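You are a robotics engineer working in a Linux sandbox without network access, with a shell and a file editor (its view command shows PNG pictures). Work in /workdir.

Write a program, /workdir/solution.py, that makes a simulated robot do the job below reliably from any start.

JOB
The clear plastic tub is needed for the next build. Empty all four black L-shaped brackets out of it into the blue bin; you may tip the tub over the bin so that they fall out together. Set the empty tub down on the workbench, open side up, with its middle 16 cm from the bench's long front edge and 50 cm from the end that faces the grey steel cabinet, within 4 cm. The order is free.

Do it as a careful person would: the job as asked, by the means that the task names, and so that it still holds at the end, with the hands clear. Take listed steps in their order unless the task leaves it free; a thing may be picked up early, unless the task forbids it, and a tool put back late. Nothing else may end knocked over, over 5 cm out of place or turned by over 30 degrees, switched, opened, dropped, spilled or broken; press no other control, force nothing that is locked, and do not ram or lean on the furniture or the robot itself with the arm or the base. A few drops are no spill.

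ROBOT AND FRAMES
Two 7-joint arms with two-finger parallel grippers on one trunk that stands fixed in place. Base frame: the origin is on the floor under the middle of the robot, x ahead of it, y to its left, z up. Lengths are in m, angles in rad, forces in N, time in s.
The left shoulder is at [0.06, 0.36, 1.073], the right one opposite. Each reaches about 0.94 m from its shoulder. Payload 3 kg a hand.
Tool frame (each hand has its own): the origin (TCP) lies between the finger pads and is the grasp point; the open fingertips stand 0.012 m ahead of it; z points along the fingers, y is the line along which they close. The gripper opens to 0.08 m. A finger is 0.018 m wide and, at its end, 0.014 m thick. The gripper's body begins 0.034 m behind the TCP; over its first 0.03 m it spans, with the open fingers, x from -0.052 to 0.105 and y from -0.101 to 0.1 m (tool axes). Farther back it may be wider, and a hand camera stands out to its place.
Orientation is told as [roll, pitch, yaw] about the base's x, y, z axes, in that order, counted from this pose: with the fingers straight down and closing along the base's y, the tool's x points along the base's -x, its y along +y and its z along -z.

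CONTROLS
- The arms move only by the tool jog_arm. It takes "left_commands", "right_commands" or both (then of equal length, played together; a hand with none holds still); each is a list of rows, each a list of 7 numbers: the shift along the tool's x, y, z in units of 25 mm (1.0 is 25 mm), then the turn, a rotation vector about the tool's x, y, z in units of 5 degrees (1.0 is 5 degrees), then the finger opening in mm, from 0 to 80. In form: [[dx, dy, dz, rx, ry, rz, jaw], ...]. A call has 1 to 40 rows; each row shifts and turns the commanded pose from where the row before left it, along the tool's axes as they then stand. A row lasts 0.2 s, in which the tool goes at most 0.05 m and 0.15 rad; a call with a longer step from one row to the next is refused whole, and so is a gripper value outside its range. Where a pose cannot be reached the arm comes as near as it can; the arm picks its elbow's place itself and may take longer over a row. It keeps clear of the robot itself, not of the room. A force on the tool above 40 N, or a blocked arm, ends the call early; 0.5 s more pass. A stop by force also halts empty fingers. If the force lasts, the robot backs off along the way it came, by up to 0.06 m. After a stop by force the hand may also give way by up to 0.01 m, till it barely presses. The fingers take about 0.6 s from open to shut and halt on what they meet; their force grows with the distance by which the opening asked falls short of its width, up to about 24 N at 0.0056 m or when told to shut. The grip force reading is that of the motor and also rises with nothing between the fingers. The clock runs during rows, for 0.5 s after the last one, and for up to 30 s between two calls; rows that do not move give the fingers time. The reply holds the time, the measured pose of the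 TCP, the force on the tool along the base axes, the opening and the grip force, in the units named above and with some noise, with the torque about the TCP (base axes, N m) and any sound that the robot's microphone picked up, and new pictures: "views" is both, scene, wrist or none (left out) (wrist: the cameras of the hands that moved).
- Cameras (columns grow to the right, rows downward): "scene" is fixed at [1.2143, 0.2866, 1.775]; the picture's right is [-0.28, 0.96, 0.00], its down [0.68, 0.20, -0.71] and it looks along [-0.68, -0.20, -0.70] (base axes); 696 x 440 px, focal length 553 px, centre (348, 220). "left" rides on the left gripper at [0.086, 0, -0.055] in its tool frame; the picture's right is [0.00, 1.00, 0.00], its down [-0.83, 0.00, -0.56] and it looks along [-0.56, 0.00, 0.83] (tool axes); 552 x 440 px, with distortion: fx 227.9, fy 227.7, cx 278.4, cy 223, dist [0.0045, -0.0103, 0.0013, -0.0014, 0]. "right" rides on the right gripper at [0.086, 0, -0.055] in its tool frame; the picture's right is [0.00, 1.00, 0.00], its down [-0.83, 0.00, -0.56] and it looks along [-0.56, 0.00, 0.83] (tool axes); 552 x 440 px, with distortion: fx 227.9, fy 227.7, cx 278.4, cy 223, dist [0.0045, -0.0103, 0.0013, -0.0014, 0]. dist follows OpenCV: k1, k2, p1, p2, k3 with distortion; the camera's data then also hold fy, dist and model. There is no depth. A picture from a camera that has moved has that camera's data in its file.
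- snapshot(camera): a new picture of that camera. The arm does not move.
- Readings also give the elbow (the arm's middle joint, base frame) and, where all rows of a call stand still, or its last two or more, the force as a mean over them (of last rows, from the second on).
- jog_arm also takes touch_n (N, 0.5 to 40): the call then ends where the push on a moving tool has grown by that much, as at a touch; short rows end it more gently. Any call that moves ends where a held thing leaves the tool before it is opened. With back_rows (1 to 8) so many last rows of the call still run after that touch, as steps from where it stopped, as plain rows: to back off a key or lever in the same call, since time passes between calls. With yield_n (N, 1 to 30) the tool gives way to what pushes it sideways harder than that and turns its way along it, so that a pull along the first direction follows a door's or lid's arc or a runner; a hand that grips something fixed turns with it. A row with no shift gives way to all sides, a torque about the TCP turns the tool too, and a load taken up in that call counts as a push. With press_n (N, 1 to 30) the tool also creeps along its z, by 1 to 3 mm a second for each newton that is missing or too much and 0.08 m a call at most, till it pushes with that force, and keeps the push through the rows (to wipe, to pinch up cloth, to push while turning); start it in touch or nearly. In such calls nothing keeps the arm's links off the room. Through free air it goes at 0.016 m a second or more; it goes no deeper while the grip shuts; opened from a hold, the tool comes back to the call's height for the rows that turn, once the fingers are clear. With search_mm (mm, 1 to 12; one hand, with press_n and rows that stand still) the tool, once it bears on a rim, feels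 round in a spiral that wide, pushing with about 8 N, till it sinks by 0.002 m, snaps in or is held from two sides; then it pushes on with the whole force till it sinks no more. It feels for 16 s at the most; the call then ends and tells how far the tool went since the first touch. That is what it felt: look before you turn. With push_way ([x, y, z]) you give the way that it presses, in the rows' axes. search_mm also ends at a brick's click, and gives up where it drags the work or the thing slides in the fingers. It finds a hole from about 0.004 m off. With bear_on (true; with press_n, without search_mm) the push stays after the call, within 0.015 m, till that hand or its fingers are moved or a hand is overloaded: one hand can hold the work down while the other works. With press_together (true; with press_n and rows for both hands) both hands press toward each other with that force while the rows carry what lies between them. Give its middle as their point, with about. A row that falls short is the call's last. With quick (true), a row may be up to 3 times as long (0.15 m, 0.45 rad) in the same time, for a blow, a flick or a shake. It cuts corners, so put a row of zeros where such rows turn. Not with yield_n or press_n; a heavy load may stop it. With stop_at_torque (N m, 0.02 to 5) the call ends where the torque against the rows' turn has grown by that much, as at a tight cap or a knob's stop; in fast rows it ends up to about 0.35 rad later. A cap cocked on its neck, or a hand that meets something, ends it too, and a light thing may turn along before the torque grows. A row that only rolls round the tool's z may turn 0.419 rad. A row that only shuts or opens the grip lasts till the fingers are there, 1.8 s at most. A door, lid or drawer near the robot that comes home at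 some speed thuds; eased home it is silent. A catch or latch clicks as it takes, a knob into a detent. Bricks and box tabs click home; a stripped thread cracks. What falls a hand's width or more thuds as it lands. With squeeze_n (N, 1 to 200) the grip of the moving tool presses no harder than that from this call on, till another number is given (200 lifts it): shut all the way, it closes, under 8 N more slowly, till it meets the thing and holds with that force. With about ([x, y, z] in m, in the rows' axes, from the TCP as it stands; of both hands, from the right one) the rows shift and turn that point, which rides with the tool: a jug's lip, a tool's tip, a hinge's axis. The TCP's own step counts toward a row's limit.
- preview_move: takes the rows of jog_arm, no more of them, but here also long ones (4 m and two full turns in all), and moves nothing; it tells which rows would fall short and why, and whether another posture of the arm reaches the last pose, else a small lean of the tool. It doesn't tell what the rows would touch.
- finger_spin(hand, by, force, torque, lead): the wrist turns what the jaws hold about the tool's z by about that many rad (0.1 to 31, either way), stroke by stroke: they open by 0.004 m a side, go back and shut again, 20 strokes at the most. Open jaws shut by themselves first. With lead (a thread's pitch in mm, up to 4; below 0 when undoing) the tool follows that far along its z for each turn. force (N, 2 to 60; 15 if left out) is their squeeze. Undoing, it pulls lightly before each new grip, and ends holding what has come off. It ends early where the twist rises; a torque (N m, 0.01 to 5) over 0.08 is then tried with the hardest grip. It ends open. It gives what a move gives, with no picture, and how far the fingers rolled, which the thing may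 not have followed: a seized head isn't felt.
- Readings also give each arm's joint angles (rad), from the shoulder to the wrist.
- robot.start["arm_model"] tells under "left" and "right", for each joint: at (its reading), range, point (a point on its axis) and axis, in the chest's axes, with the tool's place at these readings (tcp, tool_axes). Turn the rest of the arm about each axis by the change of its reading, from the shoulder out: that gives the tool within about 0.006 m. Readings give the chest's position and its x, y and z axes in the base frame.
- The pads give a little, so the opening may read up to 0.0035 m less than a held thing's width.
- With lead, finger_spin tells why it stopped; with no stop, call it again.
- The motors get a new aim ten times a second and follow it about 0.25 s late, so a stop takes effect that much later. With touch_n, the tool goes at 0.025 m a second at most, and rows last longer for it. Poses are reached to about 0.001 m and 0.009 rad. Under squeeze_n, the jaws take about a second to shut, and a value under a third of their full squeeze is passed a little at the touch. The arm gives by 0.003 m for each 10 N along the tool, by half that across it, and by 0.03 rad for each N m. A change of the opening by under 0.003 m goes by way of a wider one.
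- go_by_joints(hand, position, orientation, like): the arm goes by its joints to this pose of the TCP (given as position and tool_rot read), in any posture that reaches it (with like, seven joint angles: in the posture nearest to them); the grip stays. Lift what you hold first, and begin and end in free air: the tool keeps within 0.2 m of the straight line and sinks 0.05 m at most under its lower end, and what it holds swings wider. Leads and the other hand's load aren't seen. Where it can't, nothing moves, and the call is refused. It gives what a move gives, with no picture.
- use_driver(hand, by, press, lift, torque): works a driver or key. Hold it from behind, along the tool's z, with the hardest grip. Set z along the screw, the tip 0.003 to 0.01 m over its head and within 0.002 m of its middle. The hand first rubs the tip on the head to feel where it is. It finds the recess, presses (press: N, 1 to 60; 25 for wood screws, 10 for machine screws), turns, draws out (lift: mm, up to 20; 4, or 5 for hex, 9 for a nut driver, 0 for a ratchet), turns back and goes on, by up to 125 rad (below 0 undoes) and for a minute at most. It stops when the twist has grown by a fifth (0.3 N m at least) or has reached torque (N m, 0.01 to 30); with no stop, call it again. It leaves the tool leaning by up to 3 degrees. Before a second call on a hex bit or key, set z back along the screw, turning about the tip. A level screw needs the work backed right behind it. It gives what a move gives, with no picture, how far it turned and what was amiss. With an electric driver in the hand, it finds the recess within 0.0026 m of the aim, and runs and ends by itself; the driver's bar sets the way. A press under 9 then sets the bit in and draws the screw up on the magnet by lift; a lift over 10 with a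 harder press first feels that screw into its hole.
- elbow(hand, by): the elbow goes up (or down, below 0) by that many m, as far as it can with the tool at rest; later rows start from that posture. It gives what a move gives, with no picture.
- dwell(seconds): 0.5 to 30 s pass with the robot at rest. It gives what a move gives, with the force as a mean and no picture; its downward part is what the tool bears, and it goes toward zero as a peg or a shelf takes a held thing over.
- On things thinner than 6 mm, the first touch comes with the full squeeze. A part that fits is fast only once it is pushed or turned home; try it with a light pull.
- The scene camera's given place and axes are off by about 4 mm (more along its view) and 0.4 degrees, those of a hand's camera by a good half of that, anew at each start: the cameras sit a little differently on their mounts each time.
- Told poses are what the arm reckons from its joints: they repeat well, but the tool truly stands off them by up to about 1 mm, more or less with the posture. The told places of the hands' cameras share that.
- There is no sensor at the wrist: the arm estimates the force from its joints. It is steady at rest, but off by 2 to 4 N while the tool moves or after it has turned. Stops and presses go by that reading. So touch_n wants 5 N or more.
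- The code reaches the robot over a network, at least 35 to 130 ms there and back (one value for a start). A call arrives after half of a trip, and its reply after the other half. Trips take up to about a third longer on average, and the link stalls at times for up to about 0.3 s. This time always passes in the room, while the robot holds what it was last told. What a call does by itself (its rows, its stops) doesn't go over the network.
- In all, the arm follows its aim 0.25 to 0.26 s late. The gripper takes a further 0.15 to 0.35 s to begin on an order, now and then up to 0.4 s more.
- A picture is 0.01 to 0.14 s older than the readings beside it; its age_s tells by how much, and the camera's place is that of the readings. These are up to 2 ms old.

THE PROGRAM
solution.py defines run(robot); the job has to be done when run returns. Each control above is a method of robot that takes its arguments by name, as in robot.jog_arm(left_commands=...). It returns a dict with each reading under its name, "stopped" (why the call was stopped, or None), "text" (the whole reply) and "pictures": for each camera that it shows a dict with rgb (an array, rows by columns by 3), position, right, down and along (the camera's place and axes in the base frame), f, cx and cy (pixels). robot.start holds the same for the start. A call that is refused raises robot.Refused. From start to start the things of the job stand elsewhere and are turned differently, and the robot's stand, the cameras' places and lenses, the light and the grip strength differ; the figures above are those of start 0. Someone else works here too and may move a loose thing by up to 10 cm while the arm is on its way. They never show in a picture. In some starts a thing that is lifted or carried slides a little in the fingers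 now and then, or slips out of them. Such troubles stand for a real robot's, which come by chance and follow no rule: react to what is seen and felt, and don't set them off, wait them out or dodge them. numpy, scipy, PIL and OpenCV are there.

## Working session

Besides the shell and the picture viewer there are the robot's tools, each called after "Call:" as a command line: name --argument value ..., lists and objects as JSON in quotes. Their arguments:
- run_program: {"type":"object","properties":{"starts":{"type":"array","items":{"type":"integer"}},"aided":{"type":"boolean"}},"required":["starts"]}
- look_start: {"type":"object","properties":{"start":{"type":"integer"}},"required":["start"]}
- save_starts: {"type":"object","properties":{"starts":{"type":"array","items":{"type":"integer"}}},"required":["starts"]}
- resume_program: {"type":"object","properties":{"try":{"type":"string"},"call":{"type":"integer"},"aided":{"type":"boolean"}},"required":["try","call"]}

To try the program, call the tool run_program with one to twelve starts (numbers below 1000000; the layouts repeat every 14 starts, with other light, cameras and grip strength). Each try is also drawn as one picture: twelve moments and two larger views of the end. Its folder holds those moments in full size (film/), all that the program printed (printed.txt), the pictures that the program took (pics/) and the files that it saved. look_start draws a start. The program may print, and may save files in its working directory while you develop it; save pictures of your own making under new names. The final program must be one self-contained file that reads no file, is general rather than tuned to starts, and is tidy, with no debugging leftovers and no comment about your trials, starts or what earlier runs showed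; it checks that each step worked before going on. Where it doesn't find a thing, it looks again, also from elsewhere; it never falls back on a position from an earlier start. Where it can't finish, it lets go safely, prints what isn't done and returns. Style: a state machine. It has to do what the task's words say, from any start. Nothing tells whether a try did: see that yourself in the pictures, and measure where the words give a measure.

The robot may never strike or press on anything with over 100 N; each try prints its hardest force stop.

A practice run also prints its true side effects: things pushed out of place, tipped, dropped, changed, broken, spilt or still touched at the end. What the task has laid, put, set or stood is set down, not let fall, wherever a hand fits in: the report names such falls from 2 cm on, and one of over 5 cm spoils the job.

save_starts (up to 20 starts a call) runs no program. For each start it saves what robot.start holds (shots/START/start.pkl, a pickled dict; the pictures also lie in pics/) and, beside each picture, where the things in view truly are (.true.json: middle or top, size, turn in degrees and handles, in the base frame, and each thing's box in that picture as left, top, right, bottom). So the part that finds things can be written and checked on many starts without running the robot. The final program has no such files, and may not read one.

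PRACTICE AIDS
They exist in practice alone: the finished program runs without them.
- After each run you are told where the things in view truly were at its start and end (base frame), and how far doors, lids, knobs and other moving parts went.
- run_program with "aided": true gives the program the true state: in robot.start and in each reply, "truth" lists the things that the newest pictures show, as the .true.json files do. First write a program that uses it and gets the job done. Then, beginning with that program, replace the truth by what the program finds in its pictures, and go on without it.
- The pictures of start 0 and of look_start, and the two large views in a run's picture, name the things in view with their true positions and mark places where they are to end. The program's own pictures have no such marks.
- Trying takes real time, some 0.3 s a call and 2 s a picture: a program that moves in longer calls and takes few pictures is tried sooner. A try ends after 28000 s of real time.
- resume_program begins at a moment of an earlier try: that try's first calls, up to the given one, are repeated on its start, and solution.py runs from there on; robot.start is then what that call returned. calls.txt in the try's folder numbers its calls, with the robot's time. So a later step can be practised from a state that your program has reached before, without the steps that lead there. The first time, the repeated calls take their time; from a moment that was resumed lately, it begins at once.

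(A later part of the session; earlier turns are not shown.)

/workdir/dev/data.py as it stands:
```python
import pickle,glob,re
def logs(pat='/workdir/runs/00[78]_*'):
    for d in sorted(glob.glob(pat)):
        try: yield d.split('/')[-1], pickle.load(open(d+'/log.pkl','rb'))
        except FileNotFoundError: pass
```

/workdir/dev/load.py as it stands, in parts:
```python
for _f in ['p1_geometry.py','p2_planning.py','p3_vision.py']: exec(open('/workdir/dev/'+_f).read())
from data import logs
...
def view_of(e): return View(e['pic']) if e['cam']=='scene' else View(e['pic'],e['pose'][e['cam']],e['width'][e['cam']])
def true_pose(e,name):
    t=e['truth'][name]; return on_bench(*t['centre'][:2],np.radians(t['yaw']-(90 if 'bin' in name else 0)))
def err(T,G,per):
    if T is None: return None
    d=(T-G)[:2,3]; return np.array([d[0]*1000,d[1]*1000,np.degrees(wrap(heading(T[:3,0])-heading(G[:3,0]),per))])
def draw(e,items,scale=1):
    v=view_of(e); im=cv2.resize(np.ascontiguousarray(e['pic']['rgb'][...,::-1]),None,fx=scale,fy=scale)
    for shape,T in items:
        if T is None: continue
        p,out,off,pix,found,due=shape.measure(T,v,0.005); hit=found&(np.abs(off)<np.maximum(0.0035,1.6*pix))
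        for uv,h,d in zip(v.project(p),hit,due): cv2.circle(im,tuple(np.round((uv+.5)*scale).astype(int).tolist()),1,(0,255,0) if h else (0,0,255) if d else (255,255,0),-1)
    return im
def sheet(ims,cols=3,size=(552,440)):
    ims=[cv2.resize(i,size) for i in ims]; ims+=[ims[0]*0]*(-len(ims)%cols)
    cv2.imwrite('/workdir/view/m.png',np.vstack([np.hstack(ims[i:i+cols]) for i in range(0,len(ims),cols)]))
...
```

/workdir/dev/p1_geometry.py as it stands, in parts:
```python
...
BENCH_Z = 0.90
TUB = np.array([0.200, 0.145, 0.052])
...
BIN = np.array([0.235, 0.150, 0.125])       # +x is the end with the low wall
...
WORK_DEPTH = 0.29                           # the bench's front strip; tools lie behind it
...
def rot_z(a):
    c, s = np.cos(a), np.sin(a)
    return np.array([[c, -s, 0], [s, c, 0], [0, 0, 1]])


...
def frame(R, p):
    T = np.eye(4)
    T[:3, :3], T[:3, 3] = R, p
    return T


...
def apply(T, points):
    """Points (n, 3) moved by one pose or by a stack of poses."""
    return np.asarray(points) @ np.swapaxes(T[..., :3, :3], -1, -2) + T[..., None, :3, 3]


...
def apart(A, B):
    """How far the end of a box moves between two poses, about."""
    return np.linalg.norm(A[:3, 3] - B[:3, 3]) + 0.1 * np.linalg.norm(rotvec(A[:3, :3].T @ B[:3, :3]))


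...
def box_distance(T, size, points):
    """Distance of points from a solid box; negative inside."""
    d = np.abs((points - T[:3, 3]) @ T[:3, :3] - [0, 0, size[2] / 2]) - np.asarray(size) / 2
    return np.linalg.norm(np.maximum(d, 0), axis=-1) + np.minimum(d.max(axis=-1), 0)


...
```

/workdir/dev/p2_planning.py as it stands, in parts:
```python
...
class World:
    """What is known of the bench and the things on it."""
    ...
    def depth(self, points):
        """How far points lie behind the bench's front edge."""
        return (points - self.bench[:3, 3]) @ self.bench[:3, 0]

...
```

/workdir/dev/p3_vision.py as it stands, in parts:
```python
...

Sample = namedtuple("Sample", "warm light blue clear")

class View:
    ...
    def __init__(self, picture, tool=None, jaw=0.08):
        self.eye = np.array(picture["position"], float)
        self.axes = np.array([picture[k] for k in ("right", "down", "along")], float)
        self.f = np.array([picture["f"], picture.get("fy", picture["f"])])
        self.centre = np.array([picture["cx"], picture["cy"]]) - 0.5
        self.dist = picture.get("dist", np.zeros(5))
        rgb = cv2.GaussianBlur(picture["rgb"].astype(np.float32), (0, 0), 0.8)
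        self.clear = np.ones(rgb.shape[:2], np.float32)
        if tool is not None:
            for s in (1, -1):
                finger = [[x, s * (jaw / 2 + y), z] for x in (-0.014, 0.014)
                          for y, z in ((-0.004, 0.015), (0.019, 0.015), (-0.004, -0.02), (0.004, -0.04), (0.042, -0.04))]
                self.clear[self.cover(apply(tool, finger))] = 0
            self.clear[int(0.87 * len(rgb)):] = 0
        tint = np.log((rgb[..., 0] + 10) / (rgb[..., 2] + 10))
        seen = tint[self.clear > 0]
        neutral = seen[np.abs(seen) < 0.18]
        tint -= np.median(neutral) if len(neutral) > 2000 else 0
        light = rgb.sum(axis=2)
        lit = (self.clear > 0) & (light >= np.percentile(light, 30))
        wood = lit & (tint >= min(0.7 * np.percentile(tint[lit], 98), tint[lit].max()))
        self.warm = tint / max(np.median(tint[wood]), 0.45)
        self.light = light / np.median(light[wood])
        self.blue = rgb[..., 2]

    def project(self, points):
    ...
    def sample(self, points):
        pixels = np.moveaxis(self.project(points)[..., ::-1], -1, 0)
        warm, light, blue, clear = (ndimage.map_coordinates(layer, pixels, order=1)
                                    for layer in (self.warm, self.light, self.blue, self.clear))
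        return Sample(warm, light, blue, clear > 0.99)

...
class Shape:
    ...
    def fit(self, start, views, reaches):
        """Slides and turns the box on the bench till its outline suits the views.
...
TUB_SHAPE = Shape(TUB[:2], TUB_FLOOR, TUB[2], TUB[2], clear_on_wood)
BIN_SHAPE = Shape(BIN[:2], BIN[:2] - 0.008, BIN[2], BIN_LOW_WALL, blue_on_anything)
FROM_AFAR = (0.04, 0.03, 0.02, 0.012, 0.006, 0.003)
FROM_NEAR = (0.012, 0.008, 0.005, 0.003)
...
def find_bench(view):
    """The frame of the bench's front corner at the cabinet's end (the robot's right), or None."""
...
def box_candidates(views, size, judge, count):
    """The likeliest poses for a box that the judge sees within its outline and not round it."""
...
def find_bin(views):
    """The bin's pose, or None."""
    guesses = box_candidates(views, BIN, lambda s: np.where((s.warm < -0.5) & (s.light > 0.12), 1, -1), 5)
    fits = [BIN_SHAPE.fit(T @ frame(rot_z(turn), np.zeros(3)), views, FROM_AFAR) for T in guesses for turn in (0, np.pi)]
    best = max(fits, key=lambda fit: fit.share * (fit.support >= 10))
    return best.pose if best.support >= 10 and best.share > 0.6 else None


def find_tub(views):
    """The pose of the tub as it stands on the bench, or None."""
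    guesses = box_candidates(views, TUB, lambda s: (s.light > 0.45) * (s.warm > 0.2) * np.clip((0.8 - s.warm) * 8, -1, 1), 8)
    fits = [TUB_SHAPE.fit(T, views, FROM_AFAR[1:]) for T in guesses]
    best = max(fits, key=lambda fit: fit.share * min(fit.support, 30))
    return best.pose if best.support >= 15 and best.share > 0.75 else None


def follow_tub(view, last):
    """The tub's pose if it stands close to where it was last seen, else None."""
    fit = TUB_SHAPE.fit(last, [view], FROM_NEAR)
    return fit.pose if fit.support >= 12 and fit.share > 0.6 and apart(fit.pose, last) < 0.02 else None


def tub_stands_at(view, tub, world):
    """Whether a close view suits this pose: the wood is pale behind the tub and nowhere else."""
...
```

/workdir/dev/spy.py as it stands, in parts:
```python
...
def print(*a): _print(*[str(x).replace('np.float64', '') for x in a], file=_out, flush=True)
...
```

```bash
cd /workdir/dev; cat ../runs/013_start42/notes.txt | cut -c1-150
```

```text
find_bench r t 8.4 cpu 0.1 loaded  goal [-1. -3.]
survey l t 20.2 cpu 1.2 loaded  tub [ 0. -1.] 1 bin [ 1. -2.] 1
reach l t 25.8 cpu 0.9 loaded  tub [ 1. -2.] 1 bin [ 1. -2.] 1
  held take 32.3 0.0029 0.929 off(tool,mm) [ 1. -0.  0.] tilt 0 exp 0
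take l t 34.5 cpu 0.1 loaded  bin [ 1. -2.] 1 [0.027 0.069 0.029] 0.0029
  held carry 34.5 0.0029 1.114 off(tool,mm) [ 0. -1.  2.] tilt 2 exp 0
  slide 0.5 0.4920000000000003
  held carry 38.1 0.0029 1.115 off(tool,mm) [ 1. -0.  1.] tilt 1 exp 1
  slide 0.5 0.4920000000000003
carry l t 38.1 cpu 0.2 loaded  bin [ 1. -2.] 1
pour l t 42.1 cpu 0.0 loaded  bin [ 1. -2.] 1
Trouble: the tub has slid too far to be tipped
recover l t 57.6 cpu 0.0 loaded  tub [-36. 235.] 21 bin [ 1. -2.] 1
survey l t 60.2 cpu 1.1 loaded  tub [ 0. -2.] -1 bin [ 2. -4.] 0
reach l t 65.7 cpu 0.9 loaded  tub [ 1. -2.] 0 bin [ 2. -4.] 0
  held take 72.4 0.0029 0.93 off(tool,mm) [-0. -0.  1.] tilt 0 exp 0
take l t 74.6 cpu 0.1 loaded  bin [ 2. -4.] 0 [0.028 0.069 0.029] 0.0029
  held carry 74.6 0.0029 1.114 off(tool,mm) [ 0. -1.  2.] tilt 2 exp 1
  slide 0.3 0.4880000000000003
  held carry 78.3 0.0029 1.115 off(tool,mm) [ 0. -0.  1.] tilt 1 exp 0
  slide 0.5 0.4880000000000003
carry l t 78.3 cpu 0.2 loaded  bin [ 2. -4.] 0
pour l t 82.3 cpu 0.0 loaded  bin [ 2. -4.] 0
Trouble: the tub has slid too far to be tipped
recover l t 97.3 cpu 0.0 loaded  tub [-34. 235.] 20 bin [ 2. -4.] 0
survey l t 99.9 cpu 1.2 loaded  tub [ 1. -1.] 1 bin [ 2. -3.] 0
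reach l t 105.4 cpu 0.9 loaded  tub [ 1. -1.] 1 bin [ 2. -3.] 0
  held take 111.7 0.0029 0.93 off(tool,mm) [ 0. -1.  1.] tilt 0 exp 0
take l t 113.9 cpu 0.1 loaded  bin [ 2. -3.] 0 [0.028 0.069 0.029] 0.0029
  held carry 113.9 0.0029 1.114 off(tool,mm) [-0. -0.  2.] tilt 2 exp 0
  slide 0.5 0.5080000000000003
  held carry 117.5 0.0029 1.115 off(tool,mm) [ 0. -0.  1.] tilt 1 exp 1
  slide 0.5 0.5080000000000003
carry l t 117.5 cpu 0.2 loaded  bin [ 2. -3.] 0
pour l t 121.6 cpu 0.0 loaded  bin [ 2. -3.] 0
Trouble: the tub has slid too far to be tipped
recover l t 136.9 cpu 0.0 loaded  tub [-34. 233.] 21 bin [ 2. -3.] 0
survey l t 139.6 cpu 1.1 loaded  tub [-0. -2.] -1 bin [ 2. -3.] 0
reach l t 145.1 cpu 1.0 loaded  tub [ 1. -1.] 1 bin [ 2. -3.] 0
  held take 151.6 0.0029 0.93 off(tool,mm) [-1. -0.  0.] tilt 0 exp 0
take l t 153.8 cpu 0.1 loaded  bin [ 2. -3.] 0 [0.028 0.069 0.03 ] 0.0029
  held carry 153.8 0.0029 1.114 off(tool,mm) [ 0. -0.  1.] tilt 2 exp 0
  slide 0.3 0.4880000000000003
  held carry 157.5 0.0029 1.116 off(tool,mm) [-0. -0.  1.] tilt 1 exp 0
  slide 0.3 0.4880000000000003
carry l t 157.5 cpu 0.2 loaded  bin [ 2. -3.] 0
pour l t 161.5 cpu 0.0 loaded  bin [ 2. -3.] 0
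Trouble: the tub has slid too far to be tipped
recover l t 176.8 cpu 0.0 loaded  tub [-32. 232.] 21 bin [ 2. -3.] 0
survey l t 179.4 cpu 1.1 loaded  tub [-0. -2.] 1 bin [ 2. -4.] 0
reach l t 184.9 cpu 0.9 loaded  tub [ 1. -1.] 1 bin [ 2. -4.] 0
take l t 189.9 cpu 0.1 loaded  tub [ 1. -1.] 1 bin [ 2. -4.] 0 [0.028 0.069 0.029] 0.0278
Trouble: the fingers did not get round the tub's wall
recover l t 192.5 cpu 0.0 loaded  tub [ 1. -1.] 1 bin [ 2. -4.] 0
survey l t 195.2 cpu 1.1 loaded  tub [-0. -1.] 1 bin [ 2. -4.] 0
reach l t 203.4 cpu 1.0 loaded  tub [1. 1.] 0 bin [ 2. -4.] 0
  held take 209.9 0.0027 0.928 off(tool,mm) [1. 1. 1.] tilt 0 exp 0
take l t 212.1 cpu 0.1 loaded  bin [ 2. -4.] 0 [-0.027  0.069  0.028] 0.0029
  held carry 212.1 0.0029 1.113 off(tool,mm) [1. 1. 1.] tilt 1 exp 0
  slide 0.0 0.49600000000000033
  held carry 215.9 0.0029 1.115 off(tool,mm) [1. 0. 1.] tilt 1 exp 0
  slide 0.0 0.49600000000000033
carry l t 215.9 cpu 0.3 loaded  bin [ 2. -4.] 0
  held pour 219.9 0.0027 1.186 off(tool,mm) [2. 0. 0.] tilt 63 exp 62
  held pour 231.3 0.0029 1.113 off(tool,mm) [2. 0. 1.] tilt 1 exp 0
pour l t 231.3 cpu 0.5   bin [ 2. -4.] 0
put_down l t 244.7 cpu 0.3   tub [1. 1.] 1 bin [ 2. -4.] 0
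reach r t 253.7 cpu 0.3   tub [ 4. -0.] 0 bin [ 2. -4.] 0
take r t 255.5 cpu 0.1   tub [ 4. -0.] 0 bin [ 2. -4.] 0 [-0.028 -0.069  0.029] 0.0283
Trouble: the tub has moved
recover r t 257.8 cpu 0.0   tub [ 4. -0.] 0 bin [ 2. -4.] 0
survey r t 260.4 cpu 1.1   tub [3. 2.] 0 bin [7. 0.] 1
reach r t 265.2 cpu 0.3   tub [1. 2.] 0 bin [7. 0.] 1
take r t 267.0 cpu 0.1   tub [1. 2.] 0 bin [7. 0.] 1 [-0.096  0.     0.029] 0.0283
Trouble: the tub has moved
recover r t 269.2 cpu 0.0   tub [1. 2.] 0 bin [7. 0.] 1
survey r t 271.8 cpu 1.1   tub [2. 2.] 0 bin [3. 1.] 1
reach r t 276.6 cpu 0.3   tub [ 4. -0.] 0 bin [3. 1.] 1
  held take 283.5 0.0029 0.929 off(tool,mm) [ 1. -0.  0.] tilt 0 exp 0
take r t 285.7 cpu 0.1   bin [3. 1.] 1 [-0.028  0.069  0.028] 0.0027
put_down r t 298.4 cpu 0.1   tub [ 2. -0.] 0 bin [3. 1.] 1
survey r t 303.1 cpu 1.1   tub [ 1. -3.] -0 bin [ 6. -5.] -0
inspect r t 320.6 cpu 1.1   tub [2. 2.] -0 bin [ 6. -5.] -0
finish r t 325.3 cpu 0.0   tub [2. 2.] -0 bin [ 6. -5.] -0
Done: the brackets are in the bin and the empty tub stands at its place.
END True troubles 7 t 325.3
```

```bash
cd /workdir/dev; sed -n 30,60p ../runs/013_start24/calls.txt | cut -c1-150; python3 - <<'E'
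import pickle,numpy as np
log=pickle.load(open('/workdir/runs/013_start24/log.pkl','rb'))
for e in log[:60]:
    if e['tag']=='put_down': t=e['truth']['clear parts tub']; print(e['time'],t['centre'],t['yaw'],np.round(e['pose']['left'][:3,3],3))
log=pickle.load(open('/workdir/runs/013_start42/log.pkl','rb'))
print([(i,e['tag'],e['time']) for i,e in enumerate(log) if e['time']>185 and e['tag'] in('take','put_down')])
E
cat ../runs/013_start38/notes.txt | grep -v '^  '; grep -A3 -B3 lost ../runs/013_start40/notes.txt
```

```text
30 57.8 s snapshot
31 58.5 s preview_move
32 61.9 s jog_arm
33 63.7 s jog_arm
34 67.8 s jog_arm
35 69.2 s jog_arm
36 71.4 s jog_arm
37 71.5 s snapshot
38 71.8 s preview_move
39 75.2 s jog_arm
40 75.3 s snapshot
41 77.2 s jog_arm
42 77.3 s snapshot
43 80.5 s jog_arm
44 80.6 s snapshot
45 82.1 s jog_arm
46 82.2 s snapshot
47 84.4 s jog_arm
48 84.8 s preview_move
49 88.2 s jog_arm
50 90.0 s jog_arm
51 94.1 s jog_arm
52 95.5 s jog_arm
53 97.7 s jog_arm
54 97.8 s snapshot
55 98.1 s preview_move
56 101.5 s jog_arm
57 101.7 s snapshot
58 103.5 s jog_arm
59 103.6 s snapshot
60 106.9 s jog_arm
71.4 [0.675, 0.222, 0.926] 15.0 [0.582 0.197 1.113]
97.7 [0.674, 0.222, 0.926] 15.0 [0.581 0.198 1.115]
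126.5 [0.675, 0.222, 0.926] 15.0 [0.583 0.196 1.114]
153.2 [0.674, 0.223, 0.926] 15.0 [0.582 0.196 1.114]
179.4 [0.675, 0.223, 0.926] 15.0 [0.582 0.197 1.115]
205.7 [0.675, 0.223, 0.926] 15.0 [0.583 0.197 1.113]
232.2 [0.673, 0.222, 0.926] 15.0 [0.582 0.197 1.114]
258.6 [0.675, 0.223, 0.926] 15.0 [0.582 0.198 1.114]
285.1 [0.675, 0.222, 0.926] 15.0 [0.582 0.196 1.114]
311.4 [0.674, 0.222, 0.926] 15.0 [0.582 0.197 1.114]
[(41, 'take', 186.7), (42, 'take', 189.9), (47, 'take', 205.2), (48, 'take', 208.5), (49, 'take', 209.9), (54, 'put_down', 244.7), (56, 'take', 255.5), (60, 'take', 267.0), (64, 'take', 278.4), (65, 'take', 281.6), (66, 'take', 283.5), (67, 'put_down', 298.4)]
find_bench r t 8.5 cpu 0.2 loaded  goal [-2.  4.]
survey l t 20.3 cpu 1.1 loaded  tub [-3.  2.] -0 bin [-1.  2.] 0
reach l t 26.3 cpu 1.3 loaded  tub [-1.  0.] 0 bin [-1.  2.] 0
take l t 35.2 cpu 0.1 loaded  bin [-1.  2.] 0 [-0.096 -0.     0.028] 0.0027
carry l t 39.0 cpu 0.2 loaded  bin [-1.  2.] 0
pour l t 54.6 cpu 0.4   bin [-1.  2.] 0
put_down l t 68.0 cpu 0.3   tub [-1.  1.] 0 bin [-1.  2.] 0
reach r t 78.4 cpu 0.2   tub [-2.  2.] -0 bin [-1.  2.] 0
take r t 87.1 cpu 0.1   bin [-1.  2.] 0 [-0.096 -0.     0.028] 0.0025
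put_down r t 102.7 cpu 0.1   tub [-1.  1.] 0 bin [-1.  2.] 0
inspect r t 119.8 cpu 1.0   tub [0. 2.] 0 bin [-1.  2.] 0
finish r t 124.6 cpu 0.0   tub [0. 2.] 0 bin [-1.  2.] 0
Done: the brackets are in the bin and the empty tub stands at its place.
END True troubles 0 t 124.6
  held take 138.8 0.0026 0.93 off(tool,mm) [1. 1. 1.] tilt 0 exp 0
take r t 141.1 cpu 0.1   bin [-1.  3.] -0 [-0.096  0.     0.029] 0.0026
put_down r t 149.1 cpu 0.1   tub [ 0. -0.] -0 bin [-1.  3.] -0
Trouble: the right hand lost its hold
recover r t 152.5 cpu 0.0   tub [  49. -434.] 0 bin [-1.  3.] -0
survey r t 155.2 cpu 1.2   tub [-2. -0.] 0 bin [-2.  2.] -1
inspect r t 162.1 cpu 1.1   tub [-2. -0.] 0 bin [-2.  2.] -1
```

```bash
cd /workdir/dev; cat > dbg8.py <<'E'
exec(open('load.py').read())
log=pickle.load(open('/workdir/runs/013_start42/log.pkl','rb'))
ims=[]
for i in (41,42,56,60,64,67):
    e=log[i]; v=view_of(e); w=World(); w.bench=e['est']['bench']; tub=e['est']['tub']
    span = np.arange(-0.16, 0.16, 0.003)
    spots = np.stack(np.meshgrid(span + v.eye[0], span + v.eye[1], [BENCH_Z]), axis=-1).reshape(-1, 3)
    rays = v.eye - spots; depth = w.depth(spots)
    useful = (rays[:, 2] > 0.6 * np.linalg.norm(rays, axis=1)) & (depth > 0.006) & (depth < WORK_DEPTH)
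    spots, rays = spots[useful], rays[useful]
    passing = spots[:, None] + np.linspace(0, TUB[2], 14)[:, None] * (rays / rays[:, 2:])[:, None]
    behind = box_distance(tub, TUB - [0.02, 0.02, 0], passing).min(axis=1) <= 0
    beside = box_distance(tub, TUB, passing).min(axis=1) > 0.005
    s = v.sample(spots); ok=(s.light > 0.5) & s.clear
    a=behind & (s.warm > 0.85)&ok; b=beside & (s.warm > 0.2) & (s.warm < 0.68)&ok
    print(i,a.sum()/s.clear.sum(),b.sum()/s.clear.sum(),'behind',np.percentile(s.warm[behind&ok],[10,50,90]).round(2),'beside',np.percentile(s.warm[beside&ok],[10,50,90]).round(2) if (beside&ok).any() else None)
    im=np.ascontiguousarray(e['pic']['rgb'][...,::-1])
    for m,c in((a,(0,0,255)),(b,(0,255,0))):
        for uv in v.project(spots[m]): cv2.circle(im,tuple(uv.astype(int).tolist()),1,c,-1)
    ims.append(im if i!=67 else draw(e,[(TUB_SHAPE,tub)]))
sheet(ims)
E
python3 dbg8.py
```

```text
41 0.0 0.0 behind [0.39 0.48 0.55] beside [0.93 1.01 1.1 ]
42 0.0 0.03213786679087098 behind [-0.17  0.11  0.21] beside [0.71 0.82 0.9 ]
56 0.0 0.3031400966183575 behind [-0.05  0.03  0.11] beside [0.56 0.67 0.76]
60 0.0 0.08180466038671294 behind [0.   0.12 0.17] beside [0.64 0.79 0.88]
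64 0.0 0.0 behind [0.14 0.28 0.43] beside [0.96 1.01 1.07]
67 0.0 0.42906960524480403 behind [-0.07  0.03  0.1 ] beside [0.5  0.64 0.72]
```

View /workdir/view/m.png

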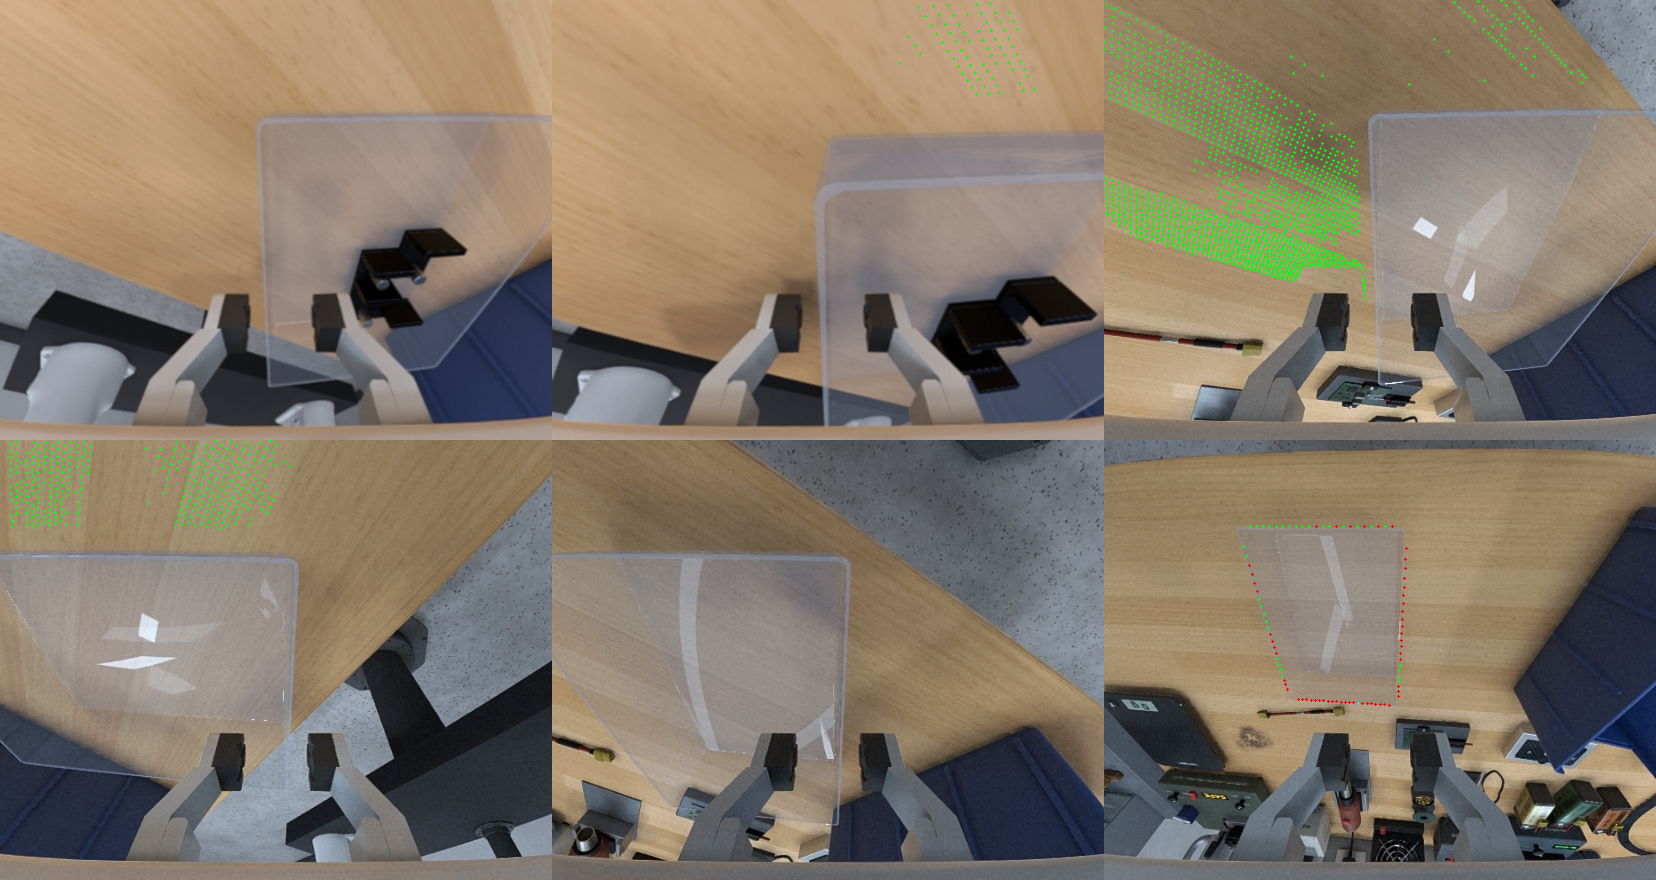

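```bash
cd /workdir/dev; cat > ev5.py <<'E'
exec(open('load.py').read())
def raw(e):
    v=view_of(e); rgb=cv2.GaussianBlur(e['pic']['rgb'].astype(np.float32),(0,0),0.8)
    t=np.log((rgb[...,0]+10)/(rgb[...,2]+10)); return v,t,rgb
for name,log in list(logs('/workdir/runs/011_*'))+list(logs('/workdir/runs/013_*')):
    bench=[e['est']['bench'] for e in log if e['est']['bench'] is not None][0]; out=name[4:]
    for cam in('left','right'):
        W=[];N=[];B=[]
        for e in [e for e in log if e['cam']==cam and not e['holds']][:14]:
            if 'clear parts tub' not in e['truth'] or 'parts bin' not in e['truth']: continue
            v,t,rgb=raw(e); seen=t[v.clear>0]; n=seen[np.abs(seen)<0.18]; N.append(np.median(n) if len(n)>2000 else 0)
            g=apply(bench,np.stack(np.meshgrid(np.arange(.02,.28,.01),np.arange(.05,1.4,.01),[0]),-1).reshape(-1,3)); rays=v.eye-g
            g=g[rays[:,2]>.6*np.linalg.norm(rays,axis=1)]; rays=v.eye-g
            ps=g[:,None]+np.linspace(0,.13,14)[:,None]*(rays/rays[:,2:])[:,None]
            dt=box_distance(true_pose(e,'clear parts tub'),TUB,ps).min(1); db=box_distance(true_pose(e,'parts bin'),BIN,ps).min(1)
            v.warm=t; s=v.sample(g); m=s.clear&(dt>.01)&(db>.01); b=s.clear&(dt<-.01)&(db>.01)&(s.light>.5)
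            if m.sum()>30: W.append(np.median(s.warm[m]))
            if b.sum()>30: B.append(np.median(s.warm[b]))
        f=lambda a:f"{min(a):.2f}..{max(a):.2f}"
        out+=f" | {cam[0]} wood {f(W)} tub {f(B)} neu {N[0]:.2f} {f(N)}"
    print(out)
E
python3 ev5.py
```

```text
start25 | l wood 0.53..0.57 tub 0.12..0.29 neu -0.00 -0.00..0.13 | r wood 0.46..0.48 tub 0.21..0.22 neu -0.07 -0.07..-0.06
start26 | l wood 0.48..0.53 tub 0.14..0.23 neu -0.04 -0.04..-0.02 | r wood 0.45..0.50 tub 0.14..0.24 neu -0.05 -0.05..-0.03
start27 | l wood 0.52..0.56 tub 0.21..0.32 neu -0.00 -0.00..0.01 | r wood 0.52..0.58 tub 0.17..0.28 neu -0.00 -0.01..0.01
start28 | l wood 0.56..0.59 tub 0.15..0.35 neu 0.04 0.04..0.08 | r wood 0.53..0.57 tub 0.18..0.30 neu 0.03 0.02..0.04
start29 | l wood 0.38..0.44 tub -0.05..0.15 neu -0.13 -0.14..-0.11 | r wood 0.39..0.43 tub 0.10..0.18 neu -0.10 -0.10..-0.07
start30 | l wood 0.52..0.55 tub 0.13..0.29 neu -0.03 -0.03..0.11 | r wood 0.54..0.57 tub 0.30..0.30 neu 0.02 0.02..0.03
start31 | l wood 0.52..0.57 tub 0.10..0.28 neu -0.04 -0.04..0.00 | r wood 0.51..0.55 tub 0.18..0.29 neu 0.00 -0.01..0.02
start32 | l wood 0.61..0.63 tub 0.32..0.40 neu 0.12 0.05..0.12 | r wood 0.64..0.68 tub 0.34..0.43 neu 0.14 0.13..0.16
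start33 | l wood 0.49..0.52 tub 0.15..0.29 neu -0.02 -0.02..-0.01 | r wood 0.45..0.50 tub 0.15..0.24 neu -0.05 -0.05..0.00
start34 | l wood 0.60..0.65 tub 0.16..0.37 neu 0.06 0.05..0.07 | r wood 0.49..0.53 tub 0.27..0.27 neu -0.03 -0.03..-0.02
start35 | l wood 0.44..0.49 tub 0.10..0.21 neu -0.07 -0.08..0.07 | r wood 0.45..0.48 tub 0.12..0.21 neu -0.06 -0.06..-0.05
start36 | l wood 0.53..0.57 tub 0.11..0.29 neu 0.01 -0.01..0.02 | r wood 0.51..0.56 tub 0.19..0.28 neu -0.00 -0.01..0.02Traceback (most recent call last):
  File "/workdir/dev/ev5.py", line 20, in <module>
    out+=f" | {cam[0]} wood {f(W)} tub {f(B)} neu {N[0]:.2f} {f(N)}"
                                        ~^^^
  File "/workdir/dev/ev5.py", line 19, in <lambda>
    f=lambda a:f"{min(a):.2f}..{max(a):.2f}"
                  ~~~^^^
ValueError: min() iterable argument is empty
```

```bash
cd /workdir/dev; python3 - <<'E'
s=open('p3_vision.py').read()
a=s.index("        seen = tint[self.clear > 0]"); b=s.index("        self.light = light /")
s=s[:a]+'''        light = rgb.sum(axis=2)
        lit = (self.clear > 0) & (light >= np.percentile(light, 30))
        wood = lit & (tint >= np.percentile(tint[lit], 98) - 0.3 * WOOD_TINT)
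        self.warm = 1 + (tint - np.median(tint[wood])) / WOOD_TINT
'''+s[b:]
s=s.replace('''Sample = namedtuple(''','''WOOD_TINT = 0.53        # log(red / blue) of the bench's wood against that of grey

Sample = namedtuple(''')
open('p3_vision.py','w').write(s)
E
cat > ev5.py <<'E'
exec(open('load.py').read())
import collections
R=collections.defaultdict(list); bad=[]
for name,log in list(logs('/workdir/runs/011_*'))+list(logs('/workdir/runs/013_*')):
    w=World(); w.bench=bench=[e['est']['bench'] for e in log if e['est']['bench'] is not None][0]
    for i,e in enumerate(log[:70]):
        if e['cam']=='scene': continue
        v=view_of(e)
        if e['tag']=='find_bench':
            T=find_bench(v); R['bench'].append(np.abs(err(T,bench,7)).max() if T is not None else 99)
        if e['holds'] or 'clear parts tub' not in e['fresh'] or 'parts bin' not in e['truth']: continue
        tub,bn=true_pose(e,'clear parts tub'),true_pose(e,'parts bin')
        g=apply(bench,np.stack(np.meshgrid(np.arange(.02,.28,.01),np.arange(.05,1.4,.01),[0]),-1).reshape(-1,3)); rays=v.eye-g
        g=g[rays[:,2]>.6*np.linalg.norm(rays,axis=1)]; rays=v.eye-g
        ps=g[:,None]+np.linspace(0,.13,14)[:,None]*(rays/rays[:,2:])[:,None]
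        dt=box_distance(tub,TUB,ps).min(1); db=box_distance(bn,BIN,ps).min(1)
        s=v.sample(g); m=s.clear&(dt>.01)&(db>.01); b=s.clear&(dt<-.01)&(db>.01)&(s.light>.5)
        if m.sum()>30: R['wood'].append(np.median(s.warm[m]))
        if b.sum()>30: R['tub'].append(np.median(s.warm[b]))
        own=e['cam']==e['side']
        if e['tag']=='take' and own:
            moved=apart(tub,e['est']['tub'])>.02 and np.linalg.norm(tub[:2,3]-e['est']['tub'][:2,3])>.02
            if tub_stands_at(v,e['est']['tub'],w)==moved: bad.append(('stands',name,i,moved))
            R['n take'].append(moved*1.)
        if e['tag'] in('reach','put_down') and own:
            T=follow_tub(v,e['est']['tub'] if e['tag']=='reach' else tub)
            if T is None: bad.append(('follow',name,i))
            else: R['follow'].append(np.abs(err(T,tub,np.pi)).max())
        if e['tag'] in('survey',) and own:
            T=find_tub([v])
            if T is None: bad.append(('find',name,i,np.round(v.eye[:2]-tub[:2,3],2)))
            else: R['find'].append(np.abs(err(T,tub,np.pi)).max())
            T=find_bin([v])
            if T is None: bad.append(('bin',name,i))
            else: R['bin'].append(np.abs(err(T,bn,2*np.pi)).max())
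for k,a in R.items(): print(k,len(a),np.percentile(a,[0,5,50,95,100]).round(2))
print(bad)
E
python3 ev5.py
```

```text
bench 24 [0.   0.   0.13 0.3  0.42]
wood 427 [0.9  0.98 1.01 1.07 1.08]
tub 354 [0.04 0.29 0.51 0.59 0.61]
find 43 [0.37 0.49 2.09 4.28 4.85]
bin 41 [  0.22   1.08   2.8   89.44 179.41]
follow 132 [0.4  0.62 2.51 4.2  6.68]
n take 144 [0. 0. 0. 0. 1.]
[('bin', '013_start42', 57), ('bin', '013_start42', 68)]
```

```bash
cd /workdir/dev; cat > ev6.py <<'E'
exec(open('load.py').read())
ims=[]
for name,log in [x for p in sys.argv[1:] for x in logs('/workdir/runs/'+p)]:
    for i,e in enumerate(log[:90]):
        if e['tag']=='survey' and e['cam']==e['side'] and 'parts bin' in e['truth']:
            bn=true_pose(e,'parts bin'); v=view_of(e); h=log[i+1] if i+1<len(log) and log[i+1]['tag']=='survey' and log[i+1]['cam']!=e['cam'] else None
            for views in ([v],[v,view_of(h)]) if h else ([v],):
                T=find_bin(views)
                if T is None or np.abs(err(T,bn,2*np.pi)).max()>8:
                    print(name,i,len(views),None if T is None else (err(T,bn,2*np.pi).round(),np.round(BIN_SHAPE.fit(T,views,[.003])[1:],2)),np.round(BIN_SHAPE.fit(bn,views,FROM_NEAR)[1:],2),np.round(v.eye[:2]-bn[:2,3],2))
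                    if T is not None: ims.append(draw(e,[(BIN_SHAPE,T)]))
if ims: sheet(ims[:6])
E
python3 ev6.py '011_*' '013_*'
```

```text
011_start35 11 1 (array([ 43., -10., 179.]), array([19.  ,  0.69])) [35.6   0.97] [-0.04  0.21]
011_start36 17 1 (array([ 59., -19.,  89.]), array([22.38,  0.7 ])) [31.27  1.  ] [0.02 0.26]
013_start29 17 1 (array([ 3., 29.,  0.]), array([21.52,  0.75])) [23.87  0.93] [-0.05 -0.28]
013_start29 17 2 None [63.38  0.96] [-0.05 -0.28]
013_start39 15 1 (array([-22., -57., -90.]), array([16.65,  0.73])) [24.45  1.  ] [-0.08  0.32]
013_start42 57 1 None [2.37 1.  ] [-0.03 -0.29]
013_start42 61 1 (array([43., 35., 86.]), array([13.67,  0.67])) [26.6   0.95] [-0.01 -0.28]
013_start42 68 1 None [0.84 0.75] [-0.   -0.29]
```

```bash
cd /workdir/dev; cat > ev6.py <<'E'
exec(open('load.py').read())
good=[];bad=[]
for name,log in [x for p in sys.argv[1:] for x in logs('/workdir/runs/'+p)]:
    for i,e in enumerate(log[:90]):
        if e['tag']=='survey' and 'parts bin' in e['truth'] and i+1<len(log) and log[i+1]['tag']=='survey' and log[i+1]['cam']!=e['cam'] and e['cam']==e['side']:
            bn=true_pose(e,'parts bin'); views=[view_of(e),view_of(log[i+1])]
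            guesses = box_candidates(views, BIN, lambda s: np.where((s.warm < -0.5) & (s.light > 0.12), 1, -1), 5)
            fits = [BIN_SHAPE.fit(T @ frame(rot_z(turn), np.zeros(3)), views, FROM_AFAR) for T in guesses for turn in (0, np.pi)]
            ok=[np.abs(err(f.pose,bn,2*np.pi)).max()<9 for f in fits]
            g=max([f.share for f,o in zip(fits,ok) if o and f.support>=10],default=0); b=max([f.share for f,o in zip(fits,ok) if not o and f.support>=10],default=0)
            good.append(g); bad.append(b)
            if g<0.85 or b>g-0.08: print(name,i,round(g,2),round(b,2))
print(np.sort(good).round(2)); print(np.sort(bad).round(2))
E
python3 ev6.py '009_*' '011_*' '013_*'
```

```text
009_start23 1 0.84 0.66
009_start24 8 0.78 0.71
013_start29 17 0 0.56
013_start41 1 0.8 0.67
013_start42 57 0.91 0.84
013_start42 68 0.91 0.84
[0.   0.78 0.8  0.84 0.89 0.89 0.89 0.9  0.9  0.91 0.91 0.91 0.91 0.91
 0.91 0.91 0.92 0.92 0.93 0.93 0.93 0.93 0.94 0.95 0.95 0.95 0.96 0.96
 0.96 0.96 0.96 0.96 0.96 0.96 0.97 0.97 0.97 0.97 0.97 0.98 0.98 0.98
 0.98 0.98 0.98 0.98 0.99 0.99]
[0.54 0.56 0.58 0.58 0.61 0.63 0.63 0.65 0.66 0.66 0.67 0.67 0.7  0.7
 0.71 0.71 0.71 0.71 0.72 0.72 0.72 0.73 0.74 0.74 0.74 0.74 0.74 0.74
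 0.74 0.74 0.74 0.76 0.76 0.77 0.77 0.77 0.77 0.77 0.78 0.8  0.8  0.82
 0.82 0.83 0.84 0.84 0.84 0.85]
```

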